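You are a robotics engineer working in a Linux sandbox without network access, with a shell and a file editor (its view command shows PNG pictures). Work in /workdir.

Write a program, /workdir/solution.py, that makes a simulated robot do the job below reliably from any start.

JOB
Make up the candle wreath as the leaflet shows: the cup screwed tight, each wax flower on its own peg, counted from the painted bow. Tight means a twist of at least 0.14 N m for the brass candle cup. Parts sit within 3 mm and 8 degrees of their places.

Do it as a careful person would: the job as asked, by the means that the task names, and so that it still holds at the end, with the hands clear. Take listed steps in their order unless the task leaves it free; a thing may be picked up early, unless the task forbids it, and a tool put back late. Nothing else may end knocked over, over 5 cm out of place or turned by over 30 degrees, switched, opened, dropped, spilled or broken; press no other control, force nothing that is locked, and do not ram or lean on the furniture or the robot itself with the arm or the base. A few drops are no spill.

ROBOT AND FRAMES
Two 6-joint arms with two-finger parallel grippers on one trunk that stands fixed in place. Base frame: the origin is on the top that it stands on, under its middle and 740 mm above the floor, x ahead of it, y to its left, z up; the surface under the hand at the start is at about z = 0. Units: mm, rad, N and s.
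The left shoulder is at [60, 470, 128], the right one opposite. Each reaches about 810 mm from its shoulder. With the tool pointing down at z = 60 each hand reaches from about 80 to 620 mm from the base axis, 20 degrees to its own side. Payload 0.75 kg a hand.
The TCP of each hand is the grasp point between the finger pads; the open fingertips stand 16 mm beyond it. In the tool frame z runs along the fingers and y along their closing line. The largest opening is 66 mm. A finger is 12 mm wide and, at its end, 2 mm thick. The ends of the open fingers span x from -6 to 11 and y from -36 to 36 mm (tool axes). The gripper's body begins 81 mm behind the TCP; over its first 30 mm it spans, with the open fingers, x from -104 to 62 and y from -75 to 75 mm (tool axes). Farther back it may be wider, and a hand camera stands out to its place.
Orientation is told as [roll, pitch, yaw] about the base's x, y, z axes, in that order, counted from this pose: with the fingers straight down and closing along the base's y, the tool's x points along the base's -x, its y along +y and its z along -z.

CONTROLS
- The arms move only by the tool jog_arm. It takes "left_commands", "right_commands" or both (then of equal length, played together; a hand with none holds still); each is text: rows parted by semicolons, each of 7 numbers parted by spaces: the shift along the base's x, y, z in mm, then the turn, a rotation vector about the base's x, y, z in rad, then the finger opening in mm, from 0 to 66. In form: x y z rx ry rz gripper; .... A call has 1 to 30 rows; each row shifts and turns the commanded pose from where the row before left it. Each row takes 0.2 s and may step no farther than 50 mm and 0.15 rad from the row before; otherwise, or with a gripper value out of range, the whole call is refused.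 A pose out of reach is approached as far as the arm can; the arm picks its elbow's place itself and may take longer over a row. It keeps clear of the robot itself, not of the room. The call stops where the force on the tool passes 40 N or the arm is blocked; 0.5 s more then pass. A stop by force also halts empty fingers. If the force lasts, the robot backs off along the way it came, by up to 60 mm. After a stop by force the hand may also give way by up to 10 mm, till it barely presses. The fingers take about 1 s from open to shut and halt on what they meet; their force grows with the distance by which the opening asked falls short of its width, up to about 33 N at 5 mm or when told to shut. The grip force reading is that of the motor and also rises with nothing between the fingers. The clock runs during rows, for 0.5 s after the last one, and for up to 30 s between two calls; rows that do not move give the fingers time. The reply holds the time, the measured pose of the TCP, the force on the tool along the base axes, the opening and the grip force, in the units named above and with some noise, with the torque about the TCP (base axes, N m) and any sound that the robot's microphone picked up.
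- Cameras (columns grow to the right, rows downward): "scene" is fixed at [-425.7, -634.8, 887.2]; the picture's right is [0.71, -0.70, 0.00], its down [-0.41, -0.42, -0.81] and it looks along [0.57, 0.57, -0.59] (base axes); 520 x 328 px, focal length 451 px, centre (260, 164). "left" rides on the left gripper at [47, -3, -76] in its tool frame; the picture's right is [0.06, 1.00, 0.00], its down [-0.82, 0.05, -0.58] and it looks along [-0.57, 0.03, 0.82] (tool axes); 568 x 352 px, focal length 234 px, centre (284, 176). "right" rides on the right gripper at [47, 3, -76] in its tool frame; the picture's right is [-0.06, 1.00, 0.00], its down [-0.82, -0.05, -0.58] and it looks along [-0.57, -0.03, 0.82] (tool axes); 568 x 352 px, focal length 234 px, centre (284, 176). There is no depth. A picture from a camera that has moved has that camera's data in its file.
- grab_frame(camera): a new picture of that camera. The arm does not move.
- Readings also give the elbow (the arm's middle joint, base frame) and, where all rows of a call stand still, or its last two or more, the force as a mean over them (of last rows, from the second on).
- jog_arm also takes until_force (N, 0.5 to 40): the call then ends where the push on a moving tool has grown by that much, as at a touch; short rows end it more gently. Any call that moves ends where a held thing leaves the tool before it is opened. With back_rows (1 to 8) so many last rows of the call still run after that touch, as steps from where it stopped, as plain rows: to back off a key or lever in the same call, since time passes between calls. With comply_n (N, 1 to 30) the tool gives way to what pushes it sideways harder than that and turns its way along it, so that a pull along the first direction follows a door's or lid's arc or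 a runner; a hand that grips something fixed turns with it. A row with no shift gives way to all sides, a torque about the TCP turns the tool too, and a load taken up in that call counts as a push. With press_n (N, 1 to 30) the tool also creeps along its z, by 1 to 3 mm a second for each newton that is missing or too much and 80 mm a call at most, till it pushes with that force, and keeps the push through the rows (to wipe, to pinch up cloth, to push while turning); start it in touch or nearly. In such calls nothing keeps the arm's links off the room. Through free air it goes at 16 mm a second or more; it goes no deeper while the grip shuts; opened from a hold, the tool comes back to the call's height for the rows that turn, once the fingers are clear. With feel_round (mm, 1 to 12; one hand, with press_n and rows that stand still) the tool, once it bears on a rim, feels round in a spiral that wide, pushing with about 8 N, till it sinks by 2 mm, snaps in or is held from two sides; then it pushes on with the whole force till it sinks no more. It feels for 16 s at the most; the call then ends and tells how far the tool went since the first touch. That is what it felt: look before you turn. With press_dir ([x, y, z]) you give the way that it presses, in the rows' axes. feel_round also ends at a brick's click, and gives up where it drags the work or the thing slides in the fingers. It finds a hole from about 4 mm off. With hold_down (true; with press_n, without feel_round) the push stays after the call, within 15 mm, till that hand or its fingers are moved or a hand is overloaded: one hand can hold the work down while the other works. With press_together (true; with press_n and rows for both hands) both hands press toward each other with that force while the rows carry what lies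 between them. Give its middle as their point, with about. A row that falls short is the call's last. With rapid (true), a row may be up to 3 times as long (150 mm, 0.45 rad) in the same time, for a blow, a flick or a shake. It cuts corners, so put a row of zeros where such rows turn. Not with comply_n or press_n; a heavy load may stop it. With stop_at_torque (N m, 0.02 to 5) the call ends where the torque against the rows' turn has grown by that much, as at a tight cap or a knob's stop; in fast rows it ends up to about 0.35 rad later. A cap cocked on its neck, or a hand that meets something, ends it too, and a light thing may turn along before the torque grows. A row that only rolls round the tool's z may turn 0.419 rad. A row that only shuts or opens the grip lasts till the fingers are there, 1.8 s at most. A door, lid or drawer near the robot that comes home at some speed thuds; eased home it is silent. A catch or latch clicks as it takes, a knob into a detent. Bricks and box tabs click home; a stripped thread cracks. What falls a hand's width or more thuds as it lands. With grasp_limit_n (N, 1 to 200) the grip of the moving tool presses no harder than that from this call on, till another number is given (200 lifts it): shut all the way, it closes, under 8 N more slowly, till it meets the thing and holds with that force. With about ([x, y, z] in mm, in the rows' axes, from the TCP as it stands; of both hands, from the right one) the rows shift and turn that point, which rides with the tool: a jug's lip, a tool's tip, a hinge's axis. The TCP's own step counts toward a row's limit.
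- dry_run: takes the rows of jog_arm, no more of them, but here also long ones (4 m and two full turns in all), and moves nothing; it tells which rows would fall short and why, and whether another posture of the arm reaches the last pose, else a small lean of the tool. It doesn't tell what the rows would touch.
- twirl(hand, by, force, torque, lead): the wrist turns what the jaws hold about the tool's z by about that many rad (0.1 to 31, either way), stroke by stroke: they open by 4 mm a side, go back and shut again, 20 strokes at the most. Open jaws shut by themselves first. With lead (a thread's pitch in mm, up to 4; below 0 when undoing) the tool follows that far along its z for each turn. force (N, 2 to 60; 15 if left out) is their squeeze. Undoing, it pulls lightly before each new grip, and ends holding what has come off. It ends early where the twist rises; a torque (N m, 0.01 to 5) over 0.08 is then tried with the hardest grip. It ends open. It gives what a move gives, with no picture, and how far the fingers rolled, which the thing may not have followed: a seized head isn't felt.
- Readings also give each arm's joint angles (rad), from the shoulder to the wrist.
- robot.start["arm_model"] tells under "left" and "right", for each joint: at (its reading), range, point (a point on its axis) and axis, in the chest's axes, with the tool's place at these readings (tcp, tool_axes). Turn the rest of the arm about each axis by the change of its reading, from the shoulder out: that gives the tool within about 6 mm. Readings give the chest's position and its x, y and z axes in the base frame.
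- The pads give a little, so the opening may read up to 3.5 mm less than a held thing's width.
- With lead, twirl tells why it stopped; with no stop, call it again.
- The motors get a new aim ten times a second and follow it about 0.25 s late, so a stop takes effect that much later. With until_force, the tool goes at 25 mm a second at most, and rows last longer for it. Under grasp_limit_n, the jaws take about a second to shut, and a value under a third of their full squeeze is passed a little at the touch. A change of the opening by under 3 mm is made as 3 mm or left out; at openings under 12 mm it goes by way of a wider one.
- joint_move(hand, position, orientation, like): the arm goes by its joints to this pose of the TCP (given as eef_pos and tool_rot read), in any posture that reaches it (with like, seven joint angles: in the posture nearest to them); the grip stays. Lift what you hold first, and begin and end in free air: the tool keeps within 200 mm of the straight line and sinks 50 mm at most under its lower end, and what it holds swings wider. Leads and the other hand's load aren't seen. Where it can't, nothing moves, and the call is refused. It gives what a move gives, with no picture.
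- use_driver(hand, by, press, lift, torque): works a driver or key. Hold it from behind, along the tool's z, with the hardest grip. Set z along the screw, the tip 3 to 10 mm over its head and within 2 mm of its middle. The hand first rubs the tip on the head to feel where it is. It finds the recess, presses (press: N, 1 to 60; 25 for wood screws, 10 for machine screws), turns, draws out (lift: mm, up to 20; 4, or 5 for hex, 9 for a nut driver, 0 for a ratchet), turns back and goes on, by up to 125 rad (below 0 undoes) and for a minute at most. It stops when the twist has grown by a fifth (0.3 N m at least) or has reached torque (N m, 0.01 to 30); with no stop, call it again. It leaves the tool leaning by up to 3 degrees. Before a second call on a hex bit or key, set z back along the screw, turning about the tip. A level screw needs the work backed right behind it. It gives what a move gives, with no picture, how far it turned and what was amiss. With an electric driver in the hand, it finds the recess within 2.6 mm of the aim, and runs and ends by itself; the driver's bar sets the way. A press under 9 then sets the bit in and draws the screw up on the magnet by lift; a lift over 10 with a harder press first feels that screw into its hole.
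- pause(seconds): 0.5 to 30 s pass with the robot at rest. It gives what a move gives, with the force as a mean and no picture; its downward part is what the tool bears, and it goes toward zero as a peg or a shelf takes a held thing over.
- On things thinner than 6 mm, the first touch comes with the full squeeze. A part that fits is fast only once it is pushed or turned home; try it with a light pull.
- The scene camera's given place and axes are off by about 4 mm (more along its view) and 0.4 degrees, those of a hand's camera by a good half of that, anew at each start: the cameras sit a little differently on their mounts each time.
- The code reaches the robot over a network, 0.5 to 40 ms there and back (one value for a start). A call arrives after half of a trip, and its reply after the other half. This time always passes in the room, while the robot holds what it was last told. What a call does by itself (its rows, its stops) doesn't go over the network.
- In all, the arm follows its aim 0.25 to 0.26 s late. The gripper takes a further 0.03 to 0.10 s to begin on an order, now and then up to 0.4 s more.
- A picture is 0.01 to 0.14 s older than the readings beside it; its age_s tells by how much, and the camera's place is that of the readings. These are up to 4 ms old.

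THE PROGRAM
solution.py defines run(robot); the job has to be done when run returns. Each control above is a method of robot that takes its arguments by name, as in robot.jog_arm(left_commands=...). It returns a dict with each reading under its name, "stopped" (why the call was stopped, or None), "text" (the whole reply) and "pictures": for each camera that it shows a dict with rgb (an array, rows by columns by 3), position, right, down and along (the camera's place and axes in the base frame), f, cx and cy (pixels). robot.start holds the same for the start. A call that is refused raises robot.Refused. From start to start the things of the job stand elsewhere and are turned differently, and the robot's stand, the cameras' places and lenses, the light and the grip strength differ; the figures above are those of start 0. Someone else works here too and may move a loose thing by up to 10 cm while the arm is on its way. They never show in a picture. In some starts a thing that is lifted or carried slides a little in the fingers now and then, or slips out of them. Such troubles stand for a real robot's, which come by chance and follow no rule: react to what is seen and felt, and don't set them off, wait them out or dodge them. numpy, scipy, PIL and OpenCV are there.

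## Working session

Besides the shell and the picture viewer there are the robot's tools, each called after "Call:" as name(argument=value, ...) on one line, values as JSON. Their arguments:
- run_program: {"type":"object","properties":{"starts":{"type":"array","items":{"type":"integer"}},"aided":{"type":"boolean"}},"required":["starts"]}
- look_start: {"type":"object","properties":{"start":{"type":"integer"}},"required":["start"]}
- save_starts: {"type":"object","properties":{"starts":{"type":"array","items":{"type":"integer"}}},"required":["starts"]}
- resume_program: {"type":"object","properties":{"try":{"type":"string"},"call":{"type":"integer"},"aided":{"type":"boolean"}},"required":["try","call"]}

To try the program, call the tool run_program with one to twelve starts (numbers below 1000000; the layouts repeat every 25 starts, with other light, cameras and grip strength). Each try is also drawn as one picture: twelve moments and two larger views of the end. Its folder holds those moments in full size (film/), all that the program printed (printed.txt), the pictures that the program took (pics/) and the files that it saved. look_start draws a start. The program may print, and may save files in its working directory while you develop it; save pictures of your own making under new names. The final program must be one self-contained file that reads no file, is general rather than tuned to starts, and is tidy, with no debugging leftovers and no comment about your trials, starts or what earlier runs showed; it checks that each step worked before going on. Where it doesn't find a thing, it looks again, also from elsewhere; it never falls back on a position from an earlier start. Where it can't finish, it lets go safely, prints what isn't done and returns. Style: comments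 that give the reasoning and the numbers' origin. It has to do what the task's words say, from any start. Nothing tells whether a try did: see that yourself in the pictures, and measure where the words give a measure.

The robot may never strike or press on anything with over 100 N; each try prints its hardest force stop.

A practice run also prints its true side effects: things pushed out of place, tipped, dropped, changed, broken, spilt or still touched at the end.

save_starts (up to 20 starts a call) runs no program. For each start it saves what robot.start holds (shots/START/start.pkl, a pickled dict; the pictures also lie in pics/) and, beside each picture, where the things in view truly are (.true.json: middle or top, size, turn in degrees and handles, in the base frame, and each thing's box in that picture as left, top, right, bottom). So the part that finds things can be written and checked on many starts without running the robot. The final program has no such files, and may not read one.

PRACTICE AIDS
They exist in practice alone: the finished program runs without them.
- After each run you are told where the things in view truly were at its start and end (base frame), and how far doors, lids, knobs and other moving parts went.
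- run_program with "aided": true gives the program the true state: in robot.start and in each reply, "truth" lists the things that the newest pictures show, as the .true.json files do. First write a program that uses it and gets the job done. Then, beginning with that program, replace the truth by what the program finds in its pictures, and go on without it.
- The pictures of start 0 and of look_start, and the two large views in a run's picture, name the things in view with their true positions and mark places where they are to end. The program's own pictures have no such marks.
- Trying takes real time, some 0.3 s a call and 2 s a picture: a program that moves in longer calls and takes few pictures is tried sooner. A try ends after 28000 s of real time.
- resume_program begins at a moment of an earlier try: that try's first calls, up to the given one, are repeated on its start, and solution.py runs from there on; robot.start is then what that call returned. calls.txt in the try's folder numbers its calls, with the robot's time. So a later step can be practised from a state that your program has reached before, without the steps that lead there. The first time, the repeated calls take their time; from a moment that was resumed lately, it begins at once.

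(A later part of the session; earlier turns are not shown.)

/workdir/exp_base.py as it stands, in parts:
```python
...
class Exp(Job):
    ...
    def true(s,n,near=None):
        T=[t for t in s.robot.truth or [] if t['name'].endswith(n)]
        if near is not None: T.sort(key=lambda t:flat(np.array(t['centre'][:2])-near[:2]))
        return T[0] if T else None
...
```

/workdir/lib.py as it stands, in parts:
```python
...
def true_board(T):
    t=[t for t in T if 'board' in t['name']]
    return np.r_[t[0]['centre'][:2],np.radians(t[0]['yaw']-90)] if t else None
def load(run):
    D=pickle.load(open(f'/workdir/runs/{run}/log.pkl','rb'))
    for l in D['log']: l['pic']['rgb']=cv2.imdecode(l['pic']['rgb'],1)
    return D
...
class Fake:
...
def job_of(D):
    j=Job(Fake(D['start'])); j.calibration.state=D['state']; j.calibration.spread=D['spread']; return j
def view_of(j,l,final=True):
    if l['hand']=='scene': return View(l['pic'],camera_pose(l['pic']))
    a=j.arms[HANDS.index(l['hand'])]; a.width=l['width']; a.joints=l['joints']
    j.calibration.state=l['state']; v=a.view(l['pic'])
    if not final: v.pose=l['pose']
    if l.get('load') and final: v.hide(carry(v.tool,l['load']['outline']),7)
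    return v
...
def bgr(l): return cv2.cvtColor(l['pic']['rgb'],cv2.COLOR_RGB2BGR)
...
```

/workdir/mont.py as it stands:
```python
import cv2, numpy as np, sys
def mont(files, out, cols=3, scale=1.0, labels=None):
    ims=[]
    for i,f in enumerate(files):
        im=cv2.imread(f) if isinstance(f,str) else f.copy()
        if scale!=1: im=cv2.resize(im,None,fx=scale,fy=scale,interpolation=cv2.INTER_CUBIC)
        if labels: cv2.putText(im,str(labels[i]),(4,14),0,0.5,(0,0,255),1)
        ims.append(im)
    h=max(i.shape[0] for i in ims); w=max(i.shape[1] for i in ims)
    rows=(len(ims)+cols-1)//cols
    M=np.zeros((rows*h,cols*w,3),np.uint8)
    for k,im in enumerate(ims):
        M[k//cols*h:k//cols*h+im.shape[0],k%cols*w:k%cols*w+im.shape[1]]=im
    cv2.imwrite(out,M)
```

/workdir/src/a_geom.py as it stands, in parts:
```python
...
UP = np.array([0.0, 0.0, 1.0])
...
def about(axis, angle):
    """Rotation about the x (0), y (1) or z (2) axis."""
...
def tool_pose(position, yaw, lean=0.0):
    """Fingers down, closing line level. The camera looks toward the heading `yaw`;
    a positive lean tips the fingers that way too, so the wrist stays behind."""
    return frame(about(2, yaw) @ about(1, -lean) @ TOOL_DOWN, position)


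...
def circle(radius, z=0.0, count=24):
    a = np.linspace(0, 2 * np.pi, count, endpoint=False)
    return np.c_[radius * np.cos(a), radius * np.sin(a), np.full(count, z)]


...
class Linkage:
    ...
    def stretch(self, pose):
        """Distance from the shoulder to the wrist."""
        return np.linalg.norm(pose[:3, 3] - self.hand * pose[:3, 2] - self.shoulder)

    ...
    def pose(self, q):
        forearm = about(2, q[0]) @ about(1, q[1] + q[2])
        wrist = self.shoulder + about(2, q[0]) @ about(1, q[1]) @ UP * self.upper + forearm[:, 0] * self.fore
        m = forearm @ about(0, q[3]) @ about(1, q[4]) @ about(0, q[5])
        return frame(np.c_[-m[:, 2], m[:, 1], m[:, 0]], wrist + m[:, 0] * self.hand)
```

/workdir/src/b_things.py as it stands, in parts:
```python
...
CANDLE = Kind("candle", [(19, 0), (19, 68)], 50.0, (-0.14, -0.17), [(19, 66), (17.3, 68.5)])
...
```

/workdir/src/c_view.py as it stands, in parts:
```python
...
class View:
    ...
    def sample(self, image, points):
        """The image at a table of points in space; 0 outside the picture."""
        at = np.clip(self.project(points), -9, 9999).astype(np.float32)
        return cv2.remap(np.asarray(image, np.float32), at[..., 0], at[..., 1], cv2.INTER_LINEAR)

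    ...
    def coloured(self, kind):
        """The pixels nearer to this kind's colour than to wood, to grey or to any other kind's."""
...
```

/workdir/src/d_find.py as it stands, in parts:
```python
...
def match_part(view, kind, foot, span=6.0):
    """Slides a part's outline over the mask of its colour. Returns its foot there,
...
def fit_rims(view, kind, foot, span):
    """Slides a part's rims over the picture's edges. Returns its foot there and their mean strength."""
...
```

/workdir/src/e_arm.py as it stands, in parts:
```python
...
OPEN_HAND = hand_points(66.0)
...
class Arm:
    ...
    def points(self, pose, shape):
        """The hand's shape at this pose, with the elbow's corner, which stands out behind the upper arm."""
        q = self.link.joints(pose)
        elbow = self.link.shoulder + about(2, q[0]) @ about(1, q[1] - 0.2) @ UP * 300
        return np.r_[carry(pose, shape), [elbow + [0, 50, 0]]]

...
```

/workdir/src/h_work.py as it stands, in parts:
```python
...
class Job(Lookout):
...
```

Call:
run_program(starts=[8,9,10,11,12,13], aided=true)

```text
start 8: the program ran to its end; ended at 1291 s after 942 calls; force stops 0; side effects: none; picture: runs/026_start8/film.png
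truly, at the start (base frame, mm): wreath board middle [310.0, 110.0, 15.0], turned -90.0 degrees; wreath rose middle [377.0, 488.0, 20.0], turned 87.0 degrees; wreath succulent middle [277.0, -57.0, 15.0], turned -109.0 degrees; wreath peony middle [456.0, -141.0, 16.0], turned 179.0 degrees; wreath daisy middle [215.0, 303.0, 10.0], turned 32.0 degrees; wreath succulent middle [68.0, 122.0, 15.0], turned 127.0 degrees; wreath rose middle [180.0, -256.0, 20.0], turned 87.0 degrees; wreath blossom middle [340.0, 283.0, 12.0], turned -129.0 degrees; wreath succulent middle [187.0, -195.0, 15.0], turned -106.0 degrees; wreath peony middle [165.0, -2.0, 16.0], turned 89.0 degrees; pillar candle middle [451.0, 67.0, 39.0], turned 83.0 degrees; china drip ring middle [461.0, 458.0, 6.0], turned 83.0 degrees; brass candle cup middle [365.0, -80.0, 13.0], turned 99.0 degrees; candle wreath leaflet middle [593.0, 135.0, 133.0], turned -90.0 degrees; tall upright middle [415.0, -487.0, 107.0], turned -90.0 degrees; short upright middle [365.0, -487.0, 65.0], turned -90.0 degrees
truly, at the end (base frame, mm): wreath board middle [309.0, 110.0, 15.0], turned -90.0 degrees; wreath rose middle [248.0, 63.0, 40.0], turned 15.0 degrees; wreath succulent middle [386.0, 109.0, 35.0], turned 87.0 degrees; wreath peony middle [249.0, 157.0, 36.0], turned 130.0 degrees; wreath daisy middle [372.0, 64.0, 30.0], turned -38.0 degrees; wreath succulent middle [287.0, 36.0, 35.0], turned -173.0 degrees; wreath rose middle [372.0, 154.0, 40.0], turned 138.0 degrees; wreath blossom middle [335.0, 182.0, 32.0], turned -144.0 degrees; wreath succulent middle [288.0, 183.0, 35.0], turned -54.0 degrees; wreath peony middle [334.0, 37.0, 36.0], turned 137.0 degrees; pillar candle middle [451.0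, 67.0, 39.0], turned 83.0 degrees; china drip ring middle [310.0, 109.0, 52.0], turned 29.0 degrees; brass candle cup middle [309.0, 110.0, 33.0], turned -86.0 degrees; tall upright middle [415.0, -487.0, 107.0], turned -90.0 degrees; short upright middle [365.0, -487.0, 65.0], turned -90.0 degrees; tall upright middle [415.0, -543.0, 107.0], turned -90.0 degrees
candle in the cup: the candle isn't where it was
candle in the cup: the candle isn't where it was
candle in the cup: no candle was in sight
candle in the cup: the candle isn't where it was
candle in the cup: the candle isn't where it was
candle in the cup: no candle was in sight
candle in the cup: the candle isn't where it was
candle in the cup: no candle was in sight
VERDICT off 148.4 z 34.5 tilt 0 [(148.36778626103444, 34.5, 0, 'candle in the cup')]
Not done: candle in the cup

start 9: the program ran to its end; ended at 992 s after 725 calls; force stops 0; side effects: none; picture: runs/026_start9/film.png
truly, at the start (base frame, mm): wreath board middle [351.0, 56.0, 15.0], turned -148.0 degrees; wreath rose middle [407.0, 261.0, 20.0], turned 60.0 degrees; wreath succulent middle [316.0, -171.0, 15.0], turned -105.0 degrees; wreath peony middle [413.0, -211.0, 16.0], turned -172.0 degrees; wreath daisy middle [499.0, 357.0, 10.0], turned 11.0 degrees; wreath succulent middle [266.0, 285.0, 15.0], turned 170.0 degrees; wreath rose middle [237.0, -202.0, 20.0], turned -28.0 degrees; wreath blossom middle [507.0, 253.0, 12.0], turned 23.0 degrees; wreath succulent middle [151.0, -132.0, 15.0], turned 126.0 degrees; pillar candle middle [527.0, -237.0, 39.0], turned 56.0 degrees; china drip ring middle [418.0, 468.0, 6.0], turned -91.0 degrees; brass candle cup middle [161.0, -22.0, 13.0], turned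 -73.0 degrees; candle wreath leaflet middle [658.0, 48.0, 133.0], turned -92.0 degrees
truly, at the end (base frame, mm): wreath board middle [352.0, 56.0, 15.0], turned -148.0 degrees; wreath rose middle [423.0, 26.0, 40.0], turned -176.0 degrees; wreath succulent middle [392.0, -10.0, 35.0], turned 52.0 degrees; wreath peony middle [303.0, -4.0, 36.0], turned 151.0 degrees; wreath daisy middle [347.0, -22.0, 30.0], turned -167.0 degrees; wreath succulent middle [403.0, 113.0, 35.0], turned 165.0 degrees; wreath rose middle [280.0, 82.0, 40.0], turned 22.0 degrees; wreath blossom middle [427.0, 72.0, 32.0], turned -15.0 degrees; wreath succulent middle [278.0, 36.0, 35.0], turned 15.0 degrees; wreath peony middle [361.0, 132.0, 36.0], turned 24.0 degrees; pillar candle middle [352.0, 56.0, 73.0], turned 89.0 degrees; china drip ring middle [351.0, 55.0, 52.0], turned -101.0 degrees; brass candle cup middle [352.0, 56.0, 33.0], turned 105.0 degrees; tall upright middle [465.0, -537.0, 107.0], turned -90.0 degrees; short upright middle [415.0, -537.0, 65.0], turned -90.0 degrees; header sign middle [290.0, -550.0, 31.0], turned -90.0 degrees
drip ring on the cup: the drip ring isn't between the fingers
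candle in the cup: the candle isn't where it was
VERDICT off 1.4 z 0.5 tilt 0 []
The wreath is made up.

start 10: the program ran to its end; ended at 1087 s after 769 calls; force stops 0; side effects: none; picture: runs/026_start10/film.png
truly, at the start (base frame, mm): wreath board middle [366.0, 72.0, 15.0], turned -97.0 degrees; wreath rose middle [381.0, 253.0, 20.0], turned -167.0 degrees; wreath succulent middle [221.0, -89.0, 15.0], turned 36.0 degrees; wreath peony middle [327.0, -144.0, 16.0], turned 80.0 degrees; wreath daisy middle [290.0, 329.0, 10.0], turned 24.0 degrees; wreath succulent middle [589.0, 272.0, 15.0], turned -23.0 degrees; wreath rose middle [289.0, -210.0, 20.0], turned 116.0 degrees; wreath blossom middle [507.0, 224.0, 12.0], turned -86.0 degrees; wreath succulent middle [432.0, -198.0, 15.0], turned -89.0 degrees; wreath peony middle [381.0, 479.0, 16.0], turned -179.0 degrees; pillar candle middle [459.0, -269.0, 39.0], turned -48.0 degrees; china drip ring middle [433.0, 368.0, 6.0], turned 11.0 degrees; brass candle cup middle [132.0, -9.0, 13.0], turned 126.0 degrees; candle wreath leaflet middle [653.0, -3.0, 133.0], turned -91.0 degrees
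truly, at the end (base frame, mm): wreath board middle [369.0, 74.0, 15.0], turned -101.0 degrees; wreath rose middle [438.0, 107.0, 40.0], turned -177.0 degrees; wreath succulent middle [334.0, 6.0, 35.0], turned 143.0 degrees; wreath peony middle [381.0, -2.0, 36.0], turned -143.0 degrees; wreath daisy middle [423.0, 19.0, 30.0], turned -145.0 degrees; wreath succulent middle [445.0, 60.0, 35.0], turned -48.0 degrees; wreath rose middle [301.0, 39.0, 40.0], turned 6.0 degrees; wreath blossom middle [407.0, 141.0, 32.0], turned -63.0 degrees; wreath succulent middle [361.0, 151.0, 35.0], turned 21.0 degrees; wreath peony middle [318.0, 132.0, 36.0], turned 128.0 degrees; pillar candle middle [369.0, 75.0, 73.0], turned 38.0 degrees; china drip ring middle [370.0, 75.0, 52.0], turned 28.0 degrees; tall upright middle [465.0, -537.0, 107.0], turned -90.0 degrees; header sign middle [290.0, -550.0, 31.0], turned -90.0 degrees; tall upright middle [465.0, -593.0, 107.0], turned -90.0 degrees; sign rest middle [290.0, -550.0, 8.0], turned -90.0 degrees
succulent on peg 8: no succulent was in sight
candle in the cup: the candle isn't where it was
VERDICT off 1.5 z 0.5 tilt 0 []
The wreath is made up.

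start 11: the program ran to its end; ended at 204 s after 86 calls; force stops 0; side effects: none; picture: runs/026_start11/film.png
truly, at the start (base frame, mm): wreath board middle [416.0, 21.0, 15.0], turned 4.0 degrees; wreath rose middle [238.0, 200.0, 20.0], turned -153.0 degrees; wreath succulent middle [115.0, -99.0, 15.0], turned -85.0 degrees; wreath peony middle [201.0, 19.0, 16.0], turned -140.0 degrees; wreath daisy middle [303.0, 263.0, 10.0], turned -97.0 degrees; wreath succulent middle [385.0, 304.0, 15.0], turned -74.0 degrees; wreath rose middle [458.0, -262.0, 20.0], turned -172.0 degrees; wreath blossom middle [130.0, 208.0, 12.0], turned 88.0 degrees; wreath succulent middle [489.0, -147.0, 15.0], turned -173.0 degrees; wreath peony middle [372.0, 175.0, 16.0], turned 8.0 degrees; pillar candle middle [260.0, -206.0, 39.0], turned 20.0 degrees; china drip ring middle [548.0, 347.0, 6.0], turned 49.0 degrees; brass candle cup middle [386.0, -163.0, 13.0], turned 123.0 degrees; candle wreath leaflet middle [645.0, 53.0, 133.0], turned -90.0 degrees; tall upright middle [465.0, -537.0, 107.0], turned -90.0 degrees; short upright middle [415.0, -537.0, 65.0], turned -90.0 degrees
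truly, at the end (base frame, mm): wreath board middle [416.0, 21.0, 15.0], turned 4.0 degrees; wreath rose middle [238.0, 200.0, 20.0], turned -153.0 degrees; wreath succulent middle [115.0, -99.0, 15.0], turned -85.0 degrees; wreath peony middle [201.0, 19.0, 16.0], turned -140.0 degrees; wreath daisy middle [303.0, 263.0, 10.0], turned -97.0 degrees; wreath succulent middle [385.0, 304.0, 15.0], turned -74.0 degrees; wreath rose middle [458.0, -262.0, 20.0], turned -172.0 degrees; wreath blossom middle [130.0, 208.0, 12.0], turned 88.0 degrees; wreath succulent middle [489.0, -147.0, 15.0], turned -173.0 degrees; wreath peony middle [372.0, 175.0, 16.0], turned 8.0 degrees; pillar candle middle [260.0, -206.0, 39.0], turned 20.0 degrees; china drip ring middle [548.0, 347.0, 6.0], turned 49.0 degrees; brass candle cup middle [386.0, -163.0, 13.0], turned 123.0 degrees; tall upright middle [465.0, -537.0, 107.0], turned -90.0 degrees; short upright middle [415.0, -537.0, 65.0], turned -90.0 degrees; header sign middle [290.0, -550.0, 31.0], turned -90.0 degrees
cup on the stud: no hand can take the cup to its seat
cup on the stud: no hand can take the cup to its seat
cup on the stud: no hand can take the cup to its seat
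cup on the stud: no hand can take the cup to its seat
cup on the stud: no hand can take the cup to its seat
cup on the stud: no hand can take the cup to its seat
cup on the stud: no hand can take the cup to its seat
cup on the stud: no hand can take the cup to its seat
VERDICT off 351.7 z 46.0 tilt 0 [(186.4296113818832, 20.0, 0, 'cup on the stud'), (225.90717730939775, 20.0, 0, 'rose on peg 1'), (151.32956850337888, 20.0, 0, 'succulent on peg 2'), (169.00661930141976, 20.0, 0, 'peony on peg 3'), (233.5899763723745, 20.0, 0, 'daisy on peg 4'), (207.6744123394598, 20.0, 0, 'succulent on peg 5'), (175.81911732048047, 20.0, 0, 'rose on peg 6'), (269.53250500915715, 20.0, 0, 'blossom on peg 7'), (202.40756366682118, 20.0, 0, 'succulent on peg 8'), (182.6986931640683, 20.0, 0, 'peony on peg 9'), (351.7101079013795, 46.0, 0, 'drip ring on the cup'), (275.4360179787676, 34.5, 0, 'candle in the cup')]
Not done: cup on the stud; rose on peg 1; succulent on peg 2; peony on peg 3; daisy on peg 4; succulent on peg 5; rose on peg 6; blossom on peg 7; succulent on peg 8; peony on peg 9; drip ring on the cup; candle in the cup; the cup's tightening

start 12: the program ran to its end; ended at 1023 s after 728 calls; force stops 0; side effects: none; picture: runs/026_start12/film.png
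truly, at the start (base frame, mm): wreath board middle [329.0, 12.0, 15.0], turned -95.0 degrees; wreath rose middle [123.0, -6.0, 20.0], turned -55.0 degrees; wreath succulent middle [150.0, -216.0, 15.0], turned 18.0 degrees; wreath peony middle [456.0, -370.0, 16.0], turned 168.0 degrees; wreath daisy middle [293.0, 371.0, 10.0], turned 12.0 degrees; wreath succulent middle [140.0, 88.0, 15.0], turned -76.0 degrees; wreath rose middle [416.0, -293.0, 20.0], turned -176.0 degrees; wreath blossom middle [143.0, 314.0, 12.0], turned 52.0 degrees; wreath succulent middle [272.0, -165.0, 15.0], turned -81.0 degrees; wreath peony middle [365.0, 378.0, 16.0], turned -79.0 degrees; pillar candle middle [296.0, -258.0, 39.0], turned 75.0 degrees; china drip ring middle [313.0, 253.0, 6.0], turned -53.0 degrees; brass candle cup middle [442.0, -199.0, 13.0], turned -18.0 degrees; tall upright middle [415.0, -587.0, 107.0], turned -90.0 degrees; short upright middle [365.0, -587.0, 65.0], turned -90.0 degrees; tall upright middle [415.0, -643.0, 107.0], turned -90.0 degrees
truly, at the end (base frame, mm): wreath board middle [329.0, 13.0, 15.0], turned -96.0 degrees; wreath rose middle [396.0, 51.0, 40.0], turned -25.0 degrees; wreath succulent middle [299.0, -58.0, 35.0], turned -78.0 degrees; wreath peony middle [347.0, -62.0, 36.0], turned -152.0 degrees; wreath daisy middle [387.0, -38.0, 30.0], turned 124.0 degrees; wreath succulent middle [405.0, 5.0, 35.0], turned 159.0 degrees; wreath rose middle [264.0, -28.0, 40.0], turned -140.0 degrees; wreath blossom middle [362.0, 83.0, 32.0], turned -75.0 degrees; wreath succulent middle [315.0, 89.0, 35.0], turned 137.0 degrees; wreath peony middle [274.0, 66.0, 36.0], turned -60.0 degrees; pillar candle middle [329.0, 13.0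, 73.0], turned -133.0 degrees; china drip ring middle [330.0, 13.0, 52.0], turned 26.0 degrees; brass candle cup middle [329.0, 13.0, 33.0], turned 59.0 degrees; short upright middle [365.0, -587.0, 65.0], turned -90.0 degrees; tall upright middle [415.0, -643.0, 107.0], turned -90.0 degrees; header sign middle [240.0, -600.0, 31.0], turned -90.0 degrees
blossom on peg 7: stopped in row 5 (left hand): the arm was blocked (upper arm on something outside); the commanded pose is now the measured one
blossom on peg 7: stopped in row 6 (left hand): the arm was blocked (upper arm on something outside); the commanded pose is now the measured one
blossom on peg 7: stopped in row 4 (left hand): the arm was blocked (upper arm on something outside); the commanded pose is now the measured one
blossom on peg 7: stopped in row 5 (left hand): the arm was blocked (upper arm on something outside); the commanded pose is now the measured one
blossom on peg 7: stopped in row 5 (left hand): the arm was blocked (upper arm on something outside); the commanded pose is now the measured one
blossom on peg 7: stopped in row 4 (left hand): the arm was blocked (upper arm on something outside); the commanded pose is now the measured one
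blossom on peg 7: stopped in row 4 (left hand): the arm was blocked (upper arm on something outside); the commanded pose is now the measured one
VERDICT off 1.0 z 0.5 tilt 0 []
The wreath is made up.

start 13: the program ran to its end; ended at 719 s after 431 calls; force stops 0; side effects: none; picture: runs/026_start13/film.png
truly, at the start (base frame, mm): wreath board middle [357.0, 23.0, 15.0], turned -9.0 degrees; wreath rose middle [273.0, 348.0, 20.0], turned -110.0 degrees; wreath succulent middle [146.0, -12.0, 15.0], turned 40.0 degrees; wreath peony middle [472.0, -335.0, 16.0], turned -78.0 degrees; wreath daisy middle [186.0, 133.0, 10.0], turned 157.0 degrees; wreath succulent middle [305.0, 269.0, 15.0], turned -104.0 degrees; wreath rose middle [376.0, -264.0, 20.0], turned -94.0 degrees; wreath blossom middle [439.0, 258.0, 12.0], turned -150.0 degrees; wreath succulent middle [158.0, -185.0, 15.0], turned -2.0 degrees; wreath peony middle [373.0, 364.0, 16.0], turned 111.0 degrees; pillar candle middle [274.0, -310.0, 39.0], turned -25.0 degrees; china drip ring middle [136.0, 263.0, 6.0], turned -51.0 degrees; brass candle cup middle [217.0, -150.0, 13.0], turned 94.0 degrees; candle wreath leaflet middle [601.0, 2.0, 133.0], turned -89.0 degrees; tall upright middle [415.0, -587.0, 107.0], turned -90.0 degrees
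truly, at the end (base frame, mm): wreath board middle [355.0, 27.0, 15.0], turned -28.0 degrees; wreath rose middle [273.0, 348.0, 20.0], turned -110.0 degrees; wreath succulent middle [146.0, -12.0, 15.0], turned 40.0 degrees; wreath peony middle [472.0, -335.0, 16.0], turned -78.0 degrees; wreath daisy middle [424.0, 61.0, 30.0], turned 166.0 degrees; wreath succulent middle [305.0, 269.0, 15.0], turned -104.0 degrees; wreath rose middle [301.0, -143.0, 20.0], turned -75.0 degrees; wreath blossom middle [439.0, 258.0, 12.0], turned -150.0 degrees; wreath succulent middle [409.0, -27.0, 35.0], turned -166.0 degrees; wreath peony middle [431.0, 14.0, 36.0], turned 112.0 degrees; pillar candle middle [274.0, -310.0, 39.0], turned -25.0 degrees; china drip ring middle [136.0, 263.0, 6.0], turned -51.0 degrees; brass candle cup middle [355.0, 27.0, 33.0], turned -138.0 degrees; tall upright middle [415.0, -587.0, 107.0], turned -90.0 degrees; short upright middle [365.0, -587.0, 65.0], turned -90.0 degrees; tall upright middle [415.0, -643.0, 107.0], turned -90.0 degrees
rose on peg 1: the board isn't where it was
rose on peg 1: the board isn't where it was
rose on peg 1: the board isn't where it was
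rose on peg 1: the board isn't where it was
rose on peg 1: the board isn't where it was
rose on peg 1: the board isn't where it was
rose on peg 1: the board isn't where it was
rose on peg 1: the board isn't where it was
VERDICT off 389.8 z 201.0 tilt 11 [(389.76683229866904, 201.0, 11, 'rose on peg 1'), (123.36669812883927, 0.0, 0, 'succulent on peg 5'), (254.9200827275867, 20.0, 0, 'rose on peg 6'), (221.68498649164843, 20.0, 0, 'blossom on peg 7'), (144.09910301045934, 20.0, 0, 'succulent on peg 8'), (147.58078347974515, 0.0, 0, 'peony on peg 9'), (321.95807180438885, 46.0, 0, 'drip ring on the cup'), (346.5977495599185, 34.5, 0, 'candle in the cup')]
Not done: rose on peg 1; succulent on peg 5; rose on peg 6; blossom on peg 7; succulent on peg 8; peony on peg 9; drip ring on the cup; candle in the cup
```

```bash
cd /workdir && grep -B3 -m2 "blocked" runs/026_start12/log.txt | cut -c1-190; grep -E "PLAN blossom" runs/026_start12/log.txt; grep -E "review|stroke|tighten|PLAN|SETB|board|seat " runs/026_start13/log.txt | grep -v truth | cut -c1-120 | head -60
```

```text
      j14 - asked [  25.5 -367.6   49.7] got [  28.6 -365.6   52. ] z 262.2 dq [-944 -957 1030  -10 -372  107] F [5 1 3] w 66.0
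      j24 - asked [-133.6 -117.3 -155.5] got [-131.8 -117.3 -151.7] z 106.9 dq [-548  -19  566 -262 -380 2342] F [0 0 3] w 55.4
 358  537.3 v53 above 1.07 [2.34 1.67 0.  ] 1.20
   # 359 jog_arm 538.9 stopped in row 5 (left hand): the arm was blocked (upper arm on something outside); the commanded pose is now the measured one ['the left upper arm leant on something,
      j 6 - asked [-25.3  -9.8 -29.9] got [-17.4  -5.2  -4.7] z 102.2 dq [-59 -40  49 -31 -37 -91] F [6 0 1] w 55.4
 359  538.9 v53 SETBACK stopped in row 5 (left hand): the arm was blocked (upper arm on something outside); the commanded pose is now the measured one
 354  526.0 v52 PLAN blossom on peg 7 left 0.30 1.79 direct
 540  768.8 v78 PLAN blossom on peg 7 left 0.30 1.92 direct
 545  781.8 v80 PLAN blossom on peg 7 left 0.30 1.92 direct
 550  791.0 v82 PLAN blossom on peg 7 left 0.30 1.92 direct
 555  800.5 v84 PLAN blossom on peg 7 left 0.30 1.92 direct
 560  809.4 v86 PLAN blossom on peg 7 left 0.30 1.92 direct
 565  817.5 v88 PLAN blossom on peg 7 left 0.30 1.92 direct
 570  825.4 v90 PLAN blossom on peg 7 left -0.30 1.92 direct
  67  157.6 v29 PLAN cup on the stud right 0.00 2.76 direct
  92  189.5 v34 board [1. 0. 0.] 0.84 0.35
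  92  189.5 v34 seat [0.69 1.12 0.  ]
 101  206.9 v34 stroke 5.06 False [-0.61 -0.32 26.15] [0.05 0.02]
 114  233.5 v35 stroke 10.12 False [-0.16 -0.84 26.39] [0.01 0.05]
 129  261.2 v36 stroke 15.18 False [-0.66  0.48 24.71] [0.06 0.03]
 143  289.4 v37 stroke 20.24 False [-0.32 -0.76 24.35] [0.03 0.05]
 159  325.0 v38 stroke 25.23 True [ 0.5  -1.3  20.87] [0.03 0.12]
 174  345.5 v39 tighten -0.92 0.09 43.49
 176  346.9 v39 tighten -0.91 0.20 43.59
 178  348.3 v39 tighten -0.88 0.23 43.47
 180  349.6 v39 tighten -0.85 0.17 43.17
 182  351.0 v39 tighten -0.84 0.20 42.74
 184  352.4 v39 tighten -0.81 0.23 42.55
 186  353.8 v39 tighten -0.79 0.21 42.52
 188  355.2 v39 tighten -0.76 0.23 42.21
 192  358.4 v40 review [ 357.29   18.79 -119.03] 0.78 1.00 0.87
 192  358.4 v40 PLAN peony on peg 3 left 0.30 1.85 direct
 219  393.8 v45 board [11. 15.  0.] 0.95 0.22
 219  393.8 v45 seat [ 9.64 14.92  0.  ]
 221  395.3 v46 board [1. 1. 0.] 0.90 0.24
 221  395.3 v46 seat [-0.25 -0.15 -0.  ]
 238  414.6 v47 review [ 367.17   32.3  -117.24] 0.81 1.00 0.86
 238  414.6 v47 PLAN succulent on peg 2 right -0.15 1.06 direct
 267  454.3 v52 board [-12. -12.   0.] 0.85 0.49
 267  454.3 v52 seat [-13.25 -14.68   0.  ]
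 269  455.8 v53 board [1. 2. 0.] 0.83 0.42
 269  455.8 v53 seat [0.03 0.05 0.  ]
 283  474.1 v54 review [ 355.45   18.68 -118.49] 0.81 1.00 0.87
 283  474.1 v54 PLAN daisy on peg 4 left 0.15 0.67 direct
 310  509.8 v59 board [11. 15.  0.] 0.81 0.44
 310  509.8 v59 seat [10.7  14.38  0.  ]
 312  511.3 v60 board [4. 2. 0.] 0.85 0.35
 312  511.3 v60 seat [-0.05  0.25  0.  ]
 328  529.1 v61 review [ 367.86   32.8  -117.78] 0.81 1.00 0.86
 328  529.1 v61 PLAN rose on peg 1 right 0.15 0.36 direct
 353  560.6 v66 board [ -8. -14.   0.] 0.80 0.26
 353  560.6 v66 SETBACK the board isn't where it was
 357  568.7 v67 review [ 366.11   32.3  -116.88] 0.82 1.00 0.86
 361  577.9 v68 board [ -7. -14.   0.] 0.77 0.26
 361  577.9 v68 SETBACK the board isn't where it was
 365  586.0 v69 review [ 367.61   31.8  -117.42] 0.82 1.00 0.87
 369  595.8 v70 board [ -8. -13.   0.] 0.79 0.26
 369  595.8 v70 SETBACK the board isn't where it was
 373  603.8 v71 review [ 366.86   32.05 -117.06] 0.83 1.00 0.87
 377  613.4 v72 board [ -8. -15.   0.] 0.81 0.26
 377  613.4 v72 SETBACK the board isn't where it was
 381  621.5 v73 review [ 367.36   32.3  -117.24] 0.82 1.00 0.85
 385  631.0 v74 board [ -8. -15.   0.] 0.81 0.25
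 385  631.0 v74 SETBACK the board isn't where it was
 389  639.1 v75 review [ 367.11   31.8  -117.24] 0.81 1.00 0.87
 393  648.8 v76 board [ -8. -14.   0.] 0.79 0.26
 393  648.8 v76 SETBACK the board isn't where it was
 397  656.9 v77 review [ 366.36   32.8  -117.24] 0.82 1.00 0.87
 401  666.5 v78 board [ -7. -15.   0.] 0.79 0.26
 401  666.5 v78 SETBACK the board isn't where it was
 405  674.6 v79 review [ 366.61   32.55 -116.88] 0.82 1.00 0.87
 409  684.3 v80 board [ -8. -14.   0.] 0.76 0.25
 409  684.3 v80 SETBACK the board isn't where it was
 413  692.3 v81 review [ 368.11   32.05 -117.78] 0.81 1.00 0.86
```

View /workdir/runs/026_start12/film.png

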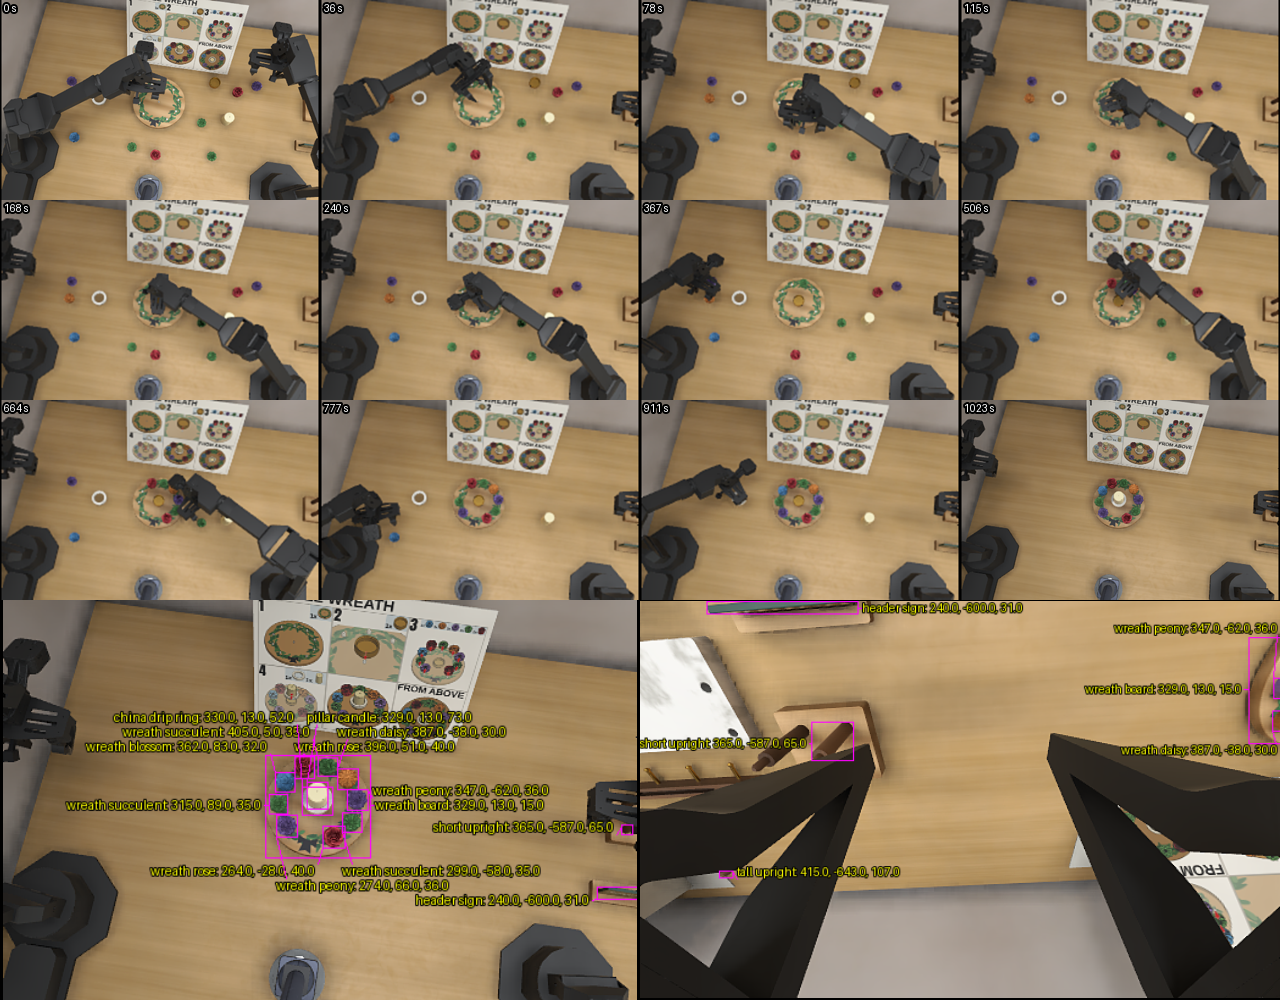

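```bash
cd /workdir && grep -m1 "blocked" runs/026_start12/log.txt | cut -c150-420; grep -E "glance|learn" runs/026_start13/log.txt | cut -c1-70 | head -32; grep -A1 -E "stroke|tighten|regrip" runs/026_start13/log.txt | grep truth | sed -E 's/tilt 0//g' | cut -c10-130; grep -B12 "stroke 25.23" runs/026_start13/log.txt | cut -c1-130
cat > t37.py <<'E'
from lib import *
D=load('026_start12'); j=job_of(D); a=j.arms[0]; l=D['log'][53]
for q in (l['joints'], l['joints']+np.array([-59,-40,49,-31,-37,-91])/1e3):
    p=a.link.pose(q+a.zeros); print(q,a.zeros,a.points(p,OPEN_HAND)[-1], a.link.shoulder + about(2, q[0]) @ about(1, q[1]) @ UP * a.link.upper, a.link.upper)
print(l['angles'],[ (n,f[:2].round()) for n,f,c in l['loose'] if f[1]>300])
E
python3 t37.py
```

```text
 ['the left upper arm leant on something, up to 47 N', 'hardest press of base, trunk or arm so far: 46 N', 'stops so far: 1', 'stopped in row 5 (left hand): the arm was blocked (upper arm on something outside); the commanded pose is now the measured one']
   3    6.5 v-1 glance [365.25  20.    -1.74] 0.82
   6   25.8 v1 learn [-26.04  -5.43   0.9 ] 0.62 0.65 True
   8   28.1 v2 learn [ 3.69  2.6  -0.87] 0.84 0.78 True
  10   33.9 v3 learn [ 6.31 -4.26  0.16] 0.79 0.83 True
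  12   36.6 v4 learn [-0.01  1.08 -0.18] 0.83 0.63 True
  14   39.5 v5 learn [ 1.3  -0.03 -0.06] 0.85 0.88 True
  16   42.2 v6 learn [ 1.67 -0.24  0.52] 0.82 1.00 True
  18   46.0 v7 learn [-48.  -48.   -5.7] 0.00 0.00 False
  20   48.8 v8 learn [5.   7.   7.84] 0.80 0.21 False
  24   58.0 v9 learn [-17.     2.    -6.41] 0.73 0.66 False
  26   60.4 v10 learn [-5.52 12.97 -2.76] 0.71 0.83 True
  28   62.9 v11 learn [0.48 1.43 0.73] 0.81 0.85 True
  30   69.0 v12 learn [-0.84 -4.18  0.86] 0.77 0.90 True
  32   71.7 v13 learn [ 0.81 -0.03  1.36] 0.82 0.64 True
  34   77.4 v13 glance [365.25  19.75  -1.74] 0.81
  37   92.9 v15 learn [-12.    9.   -5.7] 0.71 0.70 False
  39   95.1 v16 learn [-13.05  21.89  -2.21] 0.62 0.87 True
  41   98.6 v17 learn [-4.3  -7.55 -1.48] 0.80 0.89 True
  43  102.9 v18 learn [ 1.32 -0.19  0.26] 0.84 0.62 True
  45  105.4 v19 learn [-0.48  0.24  0.24] 0.84 0.82 True
  47  110.9 v19 glance [365.25  19.75  -1.74] 0.81
  50  128.2 v21 learn [-13.     7.    -7.12] 0.70 0.70 False
  52  130.3 v22 learn [-13.    20.82  -0.81] 0.59 0.91 True
  54  133.8 v23 learn [-3.5  -6.23 -1.6 ] 0.81 0.88 True
  56  138.1 v24 learn [ 1.06 -0.3   0.29] 0.85 0.63 True
  58  140.5 v25 learn [-0.35  0.68 -0.37] 0.80 0.81 True
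  61  148.9 v26 learn [-0.89  0.38  0.24] 0.77 0.84 True
  63  151.2 v27 learn [ 1.14 -2.2  -0.82] 0.72 0.76 True
  65  154.8 v28 learn [-48.  -48.   -5.7] 0.00 0.00 False
  67  157.6 v29 learn [-6.   -1.    3.56] 0.82 0.35 False
 truth cup [357.0, 24.0, 36.0] yaw -48.0  z 23.0 board [357.0, 24.0, 15.0] yaw -10.0  z 0.0
 truth cup [357.0, 24.0, 36.0] yaw -48.0  z 23.0 board [357.0, 24.0, 15.0] yaw -10.0  z 0.0
 truth cup [356.0, 23.0, 36.0] yaw 21.0  z 23.0 board [356.0, 23.0, 15.0] yaw -10.0  z 0.0
 truth cup [356.0, 23.0, 36.0] yaw 21.0  z 23.0 board [356.0, 23.0, 15.0] yaw -10.0  z 0.0
 truth cup [356.0, 24.0, 35.0] yaw 89.0  z 22.0 board [356.0, 24.0, 15.0] yaw -15.0  z 0.0
 truth cup [356.0, 24.0, 35.0] yaw 89.0  z 22.0 board [356.0, 24.0, 15.0] yaw -15.0  z 0.0
 truth cup [355.0, 26.0, 34.0] yaw 156.0  z 21.0 board [355.0, 26.0, 15.0] yaw -16.0  z 0.0
 truth cup [355.0, 26.0, 34.0] yaw 156.0  z 21.0 board [355.0, 26.0, 15.0] yaw -16.0  z 0.0
 truth cup [354.0, 26.0, 33.0] yaw -132.0  z 20.0 board [354.0, 26.0, 15.0] yaw -28.0  z 0.0
 truth cup [354.0, 26.0, 33.0] yaw -132.0  z 20.0 board [354.0, 26.0, 15.0] yaw -28.0  z 0.0
 truth cup [354.0, 26.0, 33.0] yaw -132.0  z 20.0 board [354.0, 26.0, 15.0] yaw -28.0  z 0.0
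 truth cup [354.0, 26.0, 33.0] yaw -133.0  z 20.0 board [354.0, 26.0, 15.0] yaw -28.0  z 0.0
 truth cup [354.0, 26.0, 33.0] yaw -134.0  z 20.0 board [354.0, 26.0, 15.0] yaw -28.0  z 0.0
 truth cup [355.0, 27.0, 33.0] yaw -136.0  z 20.0 board [355.0, 27.0, 15.0] yaw -28.0  z 0.0
 truth cup [355.0, 27.0, 33.0] yaw -136.0  z 20.0 board [355.0, 27.0, 15.0] yaw -28.0  z 0.0
 truth cup [355.0, 27.0, 33.0] yaw -137.0  z 20.0 board [355.0, 27.0, 15.0] yaw -28.0  z 0.0
 truth cup [355.0, 27.0, 33.0] yaw -138.0  z 20.0 board [355.0, 27.0, 15.0] yaw -28.0  z 0.0
 truth cup [355.0, 27.0, 33.0] yaw -138.0  z 20.0 board [355.0, 27.0, 15.0] yaw -28.0  z 0.0
      j 2 - asked [-3.8  1.1  7.9] got [-2.2 -0.2  1.7] z 68.5 dq [ 3  0 -6  0 12 -3] F [-5 -8 -4] w 65.7
      j 4 3 asked [-0.2  1.2  0.1] got [  0.8   1.4 -12.7] z 55.8 dq [  1   4  34  -1 -44   0] F [ 9 16  1] w 65.7
      j 3 3 asked [-0.8  0.2  0. ] got [-1.2  0.4 -7.5] z 48.3 dq [  2   2  21   1 -21  -4] F [10 15  0] w 65.7
      j 1 3 asked [ 0.2 -0.2 -0. ] got [ 0.2  0.3 -0.4] z 47.9 dq [ 0 -1  4  0 -5  1] F [ 9 14  1] w 65.7
      j 1 3 asked [ 0.  -0.4 -0. ] got [-1.3 -1.7 -5.4] z 42.5 dq [  1  -2  22  -2 -12  -1] F [11 16  1] w 65.7
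 154  306.1 v38 straddle [-1.35 -1.22 -2.31] [ 0.78 -0.76 -0.36]
      j 1 - asked [0. 0. 0.] got [-1.1 -0.6  3. ] z 45.5 dq [ 0 -1 -8  3 15 -1] F [ -8 -14  -8] w 44.9
      j18 2 asked [0. 0. 0.] got [ 3.   2.  -3.8] z 41.7 dq [  -1  -21   52   -6  -66 2600] F [4 6 7] w 44.9
      j18 2 asked [0. 0. 0.] got [ 1.  -1.5 -0.3] z 41.4 dq [  -3   -2    4    0    0 1083] F [ 4  5 10] w 44.9
      j18 2 asked [0. 0. 0.] got [-0.7 -0.4 -0.4] z 41.0 dq [   0   11  -20    1   21 1074] F [-3 -5  3] w 44.6
   # 159 jog_arm 325.0 stopped in row 5 (right hand): the torque grew by the amount asked; the commanded pose is now the measured 
      j 6 2 asked [0. 0. 0.] got [-0.4  0.4 -0.1] z 40.9 dq [  1  -4   8   0  -8 233] F [5 9 4] w 44.6
 159  325.0 v38 stroke 25.23 True [ 0.5  -1.3  20.87] [0.03 0.12]
[-0.7  -0.21  0.65 -0.23  1.29  2.19] [ 0.02 -0.    0.   -0.03  0.01  0.03] [-32.71 594.69 403.44] [ 11.77 510.22 427.44] 305.8721628393143
[-0.76 -0.25  0.7  -0.26  1.25  2.09] [ 0.02 -0.    0.   -0.03  0.01  0.03] [-36.21 607.37 398.46] [  5.55 521.17 424.69] 305.8721628393143
[0.696, -0.403, 0.0, 2.423, 0.23, 1.29, -2.185] [('blossom', array([140., 312.])), ('peony', array([363., 378.])), ('candle', array([-66., 392.]))]
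```

```bash
cd /workdir && ls shots/0 shots/0/pics && cat > t38.py <<'E'
from lib import *
import json
for k in range(25):
    S=pickle.load(open(f'shots/{k}/start.pkl','rb')); T=json.load(open(f'shots/{k}/pics/000_scene.true.json'))
    T=T if isinstance(T,list) else T.get('things',T)
    b=true_board(T)
    if b is None: print(k,'no board'); continue
    j=Job(Fake(S)); print(k,b[:2],[round(a.link.stretch(tool_pose([*b[:2],48],0))) for a in j.arms],end=' | ')
a=j.arms[0]; print(a.link.upper,a.link.fore,a.link.hand,a.link.shoulder,a.link.low,a.link.high)
E
python3 t38.py; grep -E "glance|PLAN|review" runs/026_start11/log.txt | head -5
```

```text
shots/0:
pics
start.pkl

shots/0/pics:
000_left.json
000_left.png
000_left.true.json
000_right.json
000_right.png
000_right.true.json
000_scene.json
000_scene.png
000_scene.true.json
0 [354. 106.] [483, 658] | 1 [272.  52.] [484, 576] | 2 [298. 253.] [344, 771] | 3 [406. 179.] [468, 745] | 4 [175.  37.] [464, 534] | 5 [333.  35.] [527, 587] | 6 [277. -28.] [556, 507] | 7 [308.   8.] [538, 552] | 8 [310. 110.] [454, 643] | 9 [351.  56.] [520, 613] | 10 [366.  72.] [516, 634] | 11 [416.  21.] [585, 618] | 12 [329.  12.] [544, 565] | 13 [357.  23.] [550, 588] | 14 [268. 113.] [430, 630] | 15 [387.  48.] [547, 624] | 16 [310.  10.] [537, 554] | 17 [335.   9.] [550, 565] | 18 [310. -46.] [586, 507] | 19 [281.  37.] [501, 566] | 20 [381.  92.] [510, 658] | 21 [260.  10.] [516, 534] | 22 [310.  60.] [495, 598] | 23 [360.  60.] [522, 621] | 24 [242.  19.] [501, 535] | 305.8957011793399 300.04429672966626 199.7252612966122 [ 60.2 470.  127.9] [-3.05 -1.62 -1.73 -3.05 -1.83 -3.05] [3.05 1.42 1.34 3.05 2.2  3.05]
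   3    6.3 v-1 glance [429.    18.25  -1.5 ] 0.71
  41   85.2 v17 PLAN cup on the stud left 0.00 inf direct
  47   98.7 v20 review [423.07  20.8  -85.56] 0.84 1.00 0.87
  47   98.7 v20 PLAN cup on the stud left 0.00 inf direct
  53  115.2 v23 review [423.32  21.8  -85.02] 0.85 1.00 0.91
```

```bash
cd /workdir && for s in 8 9 10; do grep -E "above|SETBACK|PLAN|beside" runs/026_start$s/log.txt | awk '/PLAN (candle|drip)/,0' | cut -c1-90 | head -14; done; grep -E -B2 -A2 "no succ" runs/026_start10/log.txt | cut -c1-100;  grep " map " runs/026_start10/log.txt | sed 's/array//g; s/np.float64//g; s/  */ /g' 
```

```text
 783 1030.3 v102 PLAN drip ring on the cup left 0.00 0.00 direct
 785 1037.2 v103 above 0.00 [-0.39 -0.59  0.  ] 1.20
 787 1038.7 v104 above 0.00 [-0.86  0.45  0.  ] 1.20
 803 1055.9 v105 beside [-0.86 -0.22  2.5 ] 1.41
 835 1088.9 v108 PLAN candle in the cup left 0.00 0.18 direct
 837 1096.9 v109 above 0.18 [0. 0. 0.] -0.17
 839 1098.1 v110 above 0.18 [0. 0. 0.] -0.17
 839 1098.1 v110 SETBACK the candle isn't where it was
 841 1103.1 v111 PLAN candle in the cup right 0.00 3.00 relay
 845 1114.8 v112 above 0.00 [0. 0. 0.] -0.74
 847 1115.9 v113 above 0.00 [0. 0. 0.] -0.74
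 847 1115.9 v113 SETBACK the candle isn't where it was
 865 1149.7 v120 SETBACK no candle was in sight
 869 1156.2 v121 PLAN candle in the cup right 0.00 3.00 relay
 599  813.7 v82 PLAN drip ring on the cup left 0.00 0.14 direct
 603  820.9 v83 above 0.00 [ 0.57 -7.56  0.  ] 1.20
 605  822.4 v84 above 0.00 [0.24 0.4  0.  ] 1.20
 623  841.9 v85 beside [ 1.37 -2.86  3.  ] 0.13
 623  841.9 v85 SETBACK the drip ring isn't between the fingers
 629  856.3 v88 PLAN drip ring on the cup left 0.00 0.13 direct
 631  863.0 v89 above 0.00 [-2.21  0.33  0.  ] 1.20
 633  864.2 v90 above 0.00 [ 0.29 -0.11  0.  ] 1.20
 652  884.8 v91 beside [-0.33 -0.21  0.5 ] 1.44
 674  908.9 v94 PLAN candle in the cup left 0.00 0.29 direct
 676  912.5 v95 above 0.12 [0. 0. 0.] -0.50
 678  913.8 v96 above 0.12 [0. 0. 0.] -0.50
 678  913.8 v96 SETBACK the candle isn't where it was
 686  936.8 v99 PLAN candle in the cup right 0.30 2.11 direct
 619  887.9 v96 PLAN drip ring on the cup left 0.00 0.18 direct
 621  892.2 v97 above 0.00 [-1.01 -0.43  0.  ] 1.20
 623  893.7 v98 above 0.00 [-0.05  0.48  0.  ] 1.20
 640  912.7 v99 beside [-0.87 -0.01  3.  ] 1.47
 669  943.6 v102 PLAN candle in the cup right 0.00 3.18 relay
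 673  951.5 v103 above 0.00 [ 0.21 -0.91  0.  ] 1.20
 675  952.8 v104 above 0.00 [-0.48 -0.05  0.  ] 1.20
 690  969.1 v105 beside [0.26 0.04 2.  ] 0.69
 711  994.9 v107 PLAN candle in the cup left 0.00 0.33 direct
 715 1005.0 v108 above 0.10 [0. 0. 0.] -0.21
 717 1006.4 v109 above 0.10 [0. 0. 0.] -0.21
 717 1006.4 v109 SETBACK the candle isn't where it was
 726 1031.0 v113 PLAN candle in the cup left 0.15 0.36 direct
 728 1038.0 v114 above 0.18 [-2.83 -0.09  0.  ] 1.20
      j13 - asked [ 176.5 -160.    -0.2] got [ 168.7 -161.6   -1.6] z 317.6 dq [-859  102  -90   19 
      j 9 - asked [ -2.3   2.  -63.5] got [  1.8   0.8 -58.9] z 258.7 dq [  63  139   53  -90   52 -
 483  720.5 v78 SETBACK no succulent was in sight
      j 8 - asked [-56.3  -7.5   5. ] got [-55.7  -7.5   1.7] z 260.4 dq [ 138 -309  265 -218 -166 -
      j12 - asked [  34.4 -317.8  -50.4] got [  27.1 -324.1  -54.9] z 204.5 dq [-803  933 -967   -2 
 41 86.4 v17 map [('rose', ([389., 255.]), 1.2), ('cup', ([139., -10.]), 1.2), ('peony', ([389., 480.]), (1.2)), ('succulent', ([601., 274.]), (1.1)), ('daisy', ([299., 328.]), 1.2), ('blossom', ([518., 226.]), (0.6)), ('drip ring', ([443., 369.]), (0.6)), ('succulent', ([223., -92.]), 1.2), ('peony', ([ 330., -147.]), 1.2), ('rose', ([ 289., -213.]), 1.2), ('succulent', ([ 435., -201.]), (1.2)), ('candle', ([ 459., -273.]), (1.1))]
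```

```bash
cd /workdir && cat > t39.py <<'E'
from lib import *
I=[];N=[]
for run,idx in (('026_start8',(109,110,112)),('026_start9',(95,96,85)),('026_start10',(108,109,78))):
    D=load(run); j=job_of(D)
    for i in idx:
        l=D['log'][i]; v=view_of(j,l,False); im=bgr(l).copy(); m=v.coloured(CANDLE)
        c,_=cv2.findContours(np.uint8(m),cv2.RETR_LIST,cv2.CHAIN_APPROX_NONE); cv2.drawContours(im,c,-1,(0,0,255),1)
        t=[t for t in l['truth'] if t['name'].endswith('candle')]
        if t and i not in (85,78):
            f=np.r_[t[0]['centre'][:2],0]; f,s=fit_rims(v,CANDLE,f,14.); P=(circle(10,68,12)+f)[None]
            print(run,i,s,[np.median(v.sample(c,P)).round(2) for c in (v.red,v.yellow,v.light)],match_part(v,CANDLE,f)[1:])
        I.append(im); N.append(f'{run} {i}')
mont(I,'v/a.png',3,0.8,labels=N)
E
python3 t39.py
```

```text
026_start8 109 0.0 [np.float32(0.0), np.float32(0.0), np.float32(0.0)] (0.0, 0.0)
026_start8 110 0.0 [np.float32(0.0), np.float32(0.0), np.float32(0.0)] (0.0, 0.0)
026_start8 112 0.0 [np.float32(0.0), np.float32(0.0), np.float32(0.0)] (0.0, 0.0)
026_start9 95 0.0 [np.float32(0.0), np.float32(0.0), np.float32(0.0)] (0.0, 0.0)
026_start9 96 0.0 [np.float32(0.0), np.float32(0.0), np.float32(0.0)] (0.0, 0.0)
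026_start10 108 0.0 [np.float32(-0.08), np.float32(-0.23), np.float32(-1.45)] (np.float32(0.47972667), np.float64(0.004054663702845573))
026_start10 109 0.0 [np.float32(-0.08), np.float32(-0.23), np.float32(-1.36)] (np.float32(0.6042409), np.float64(0.032957546412944794))
```

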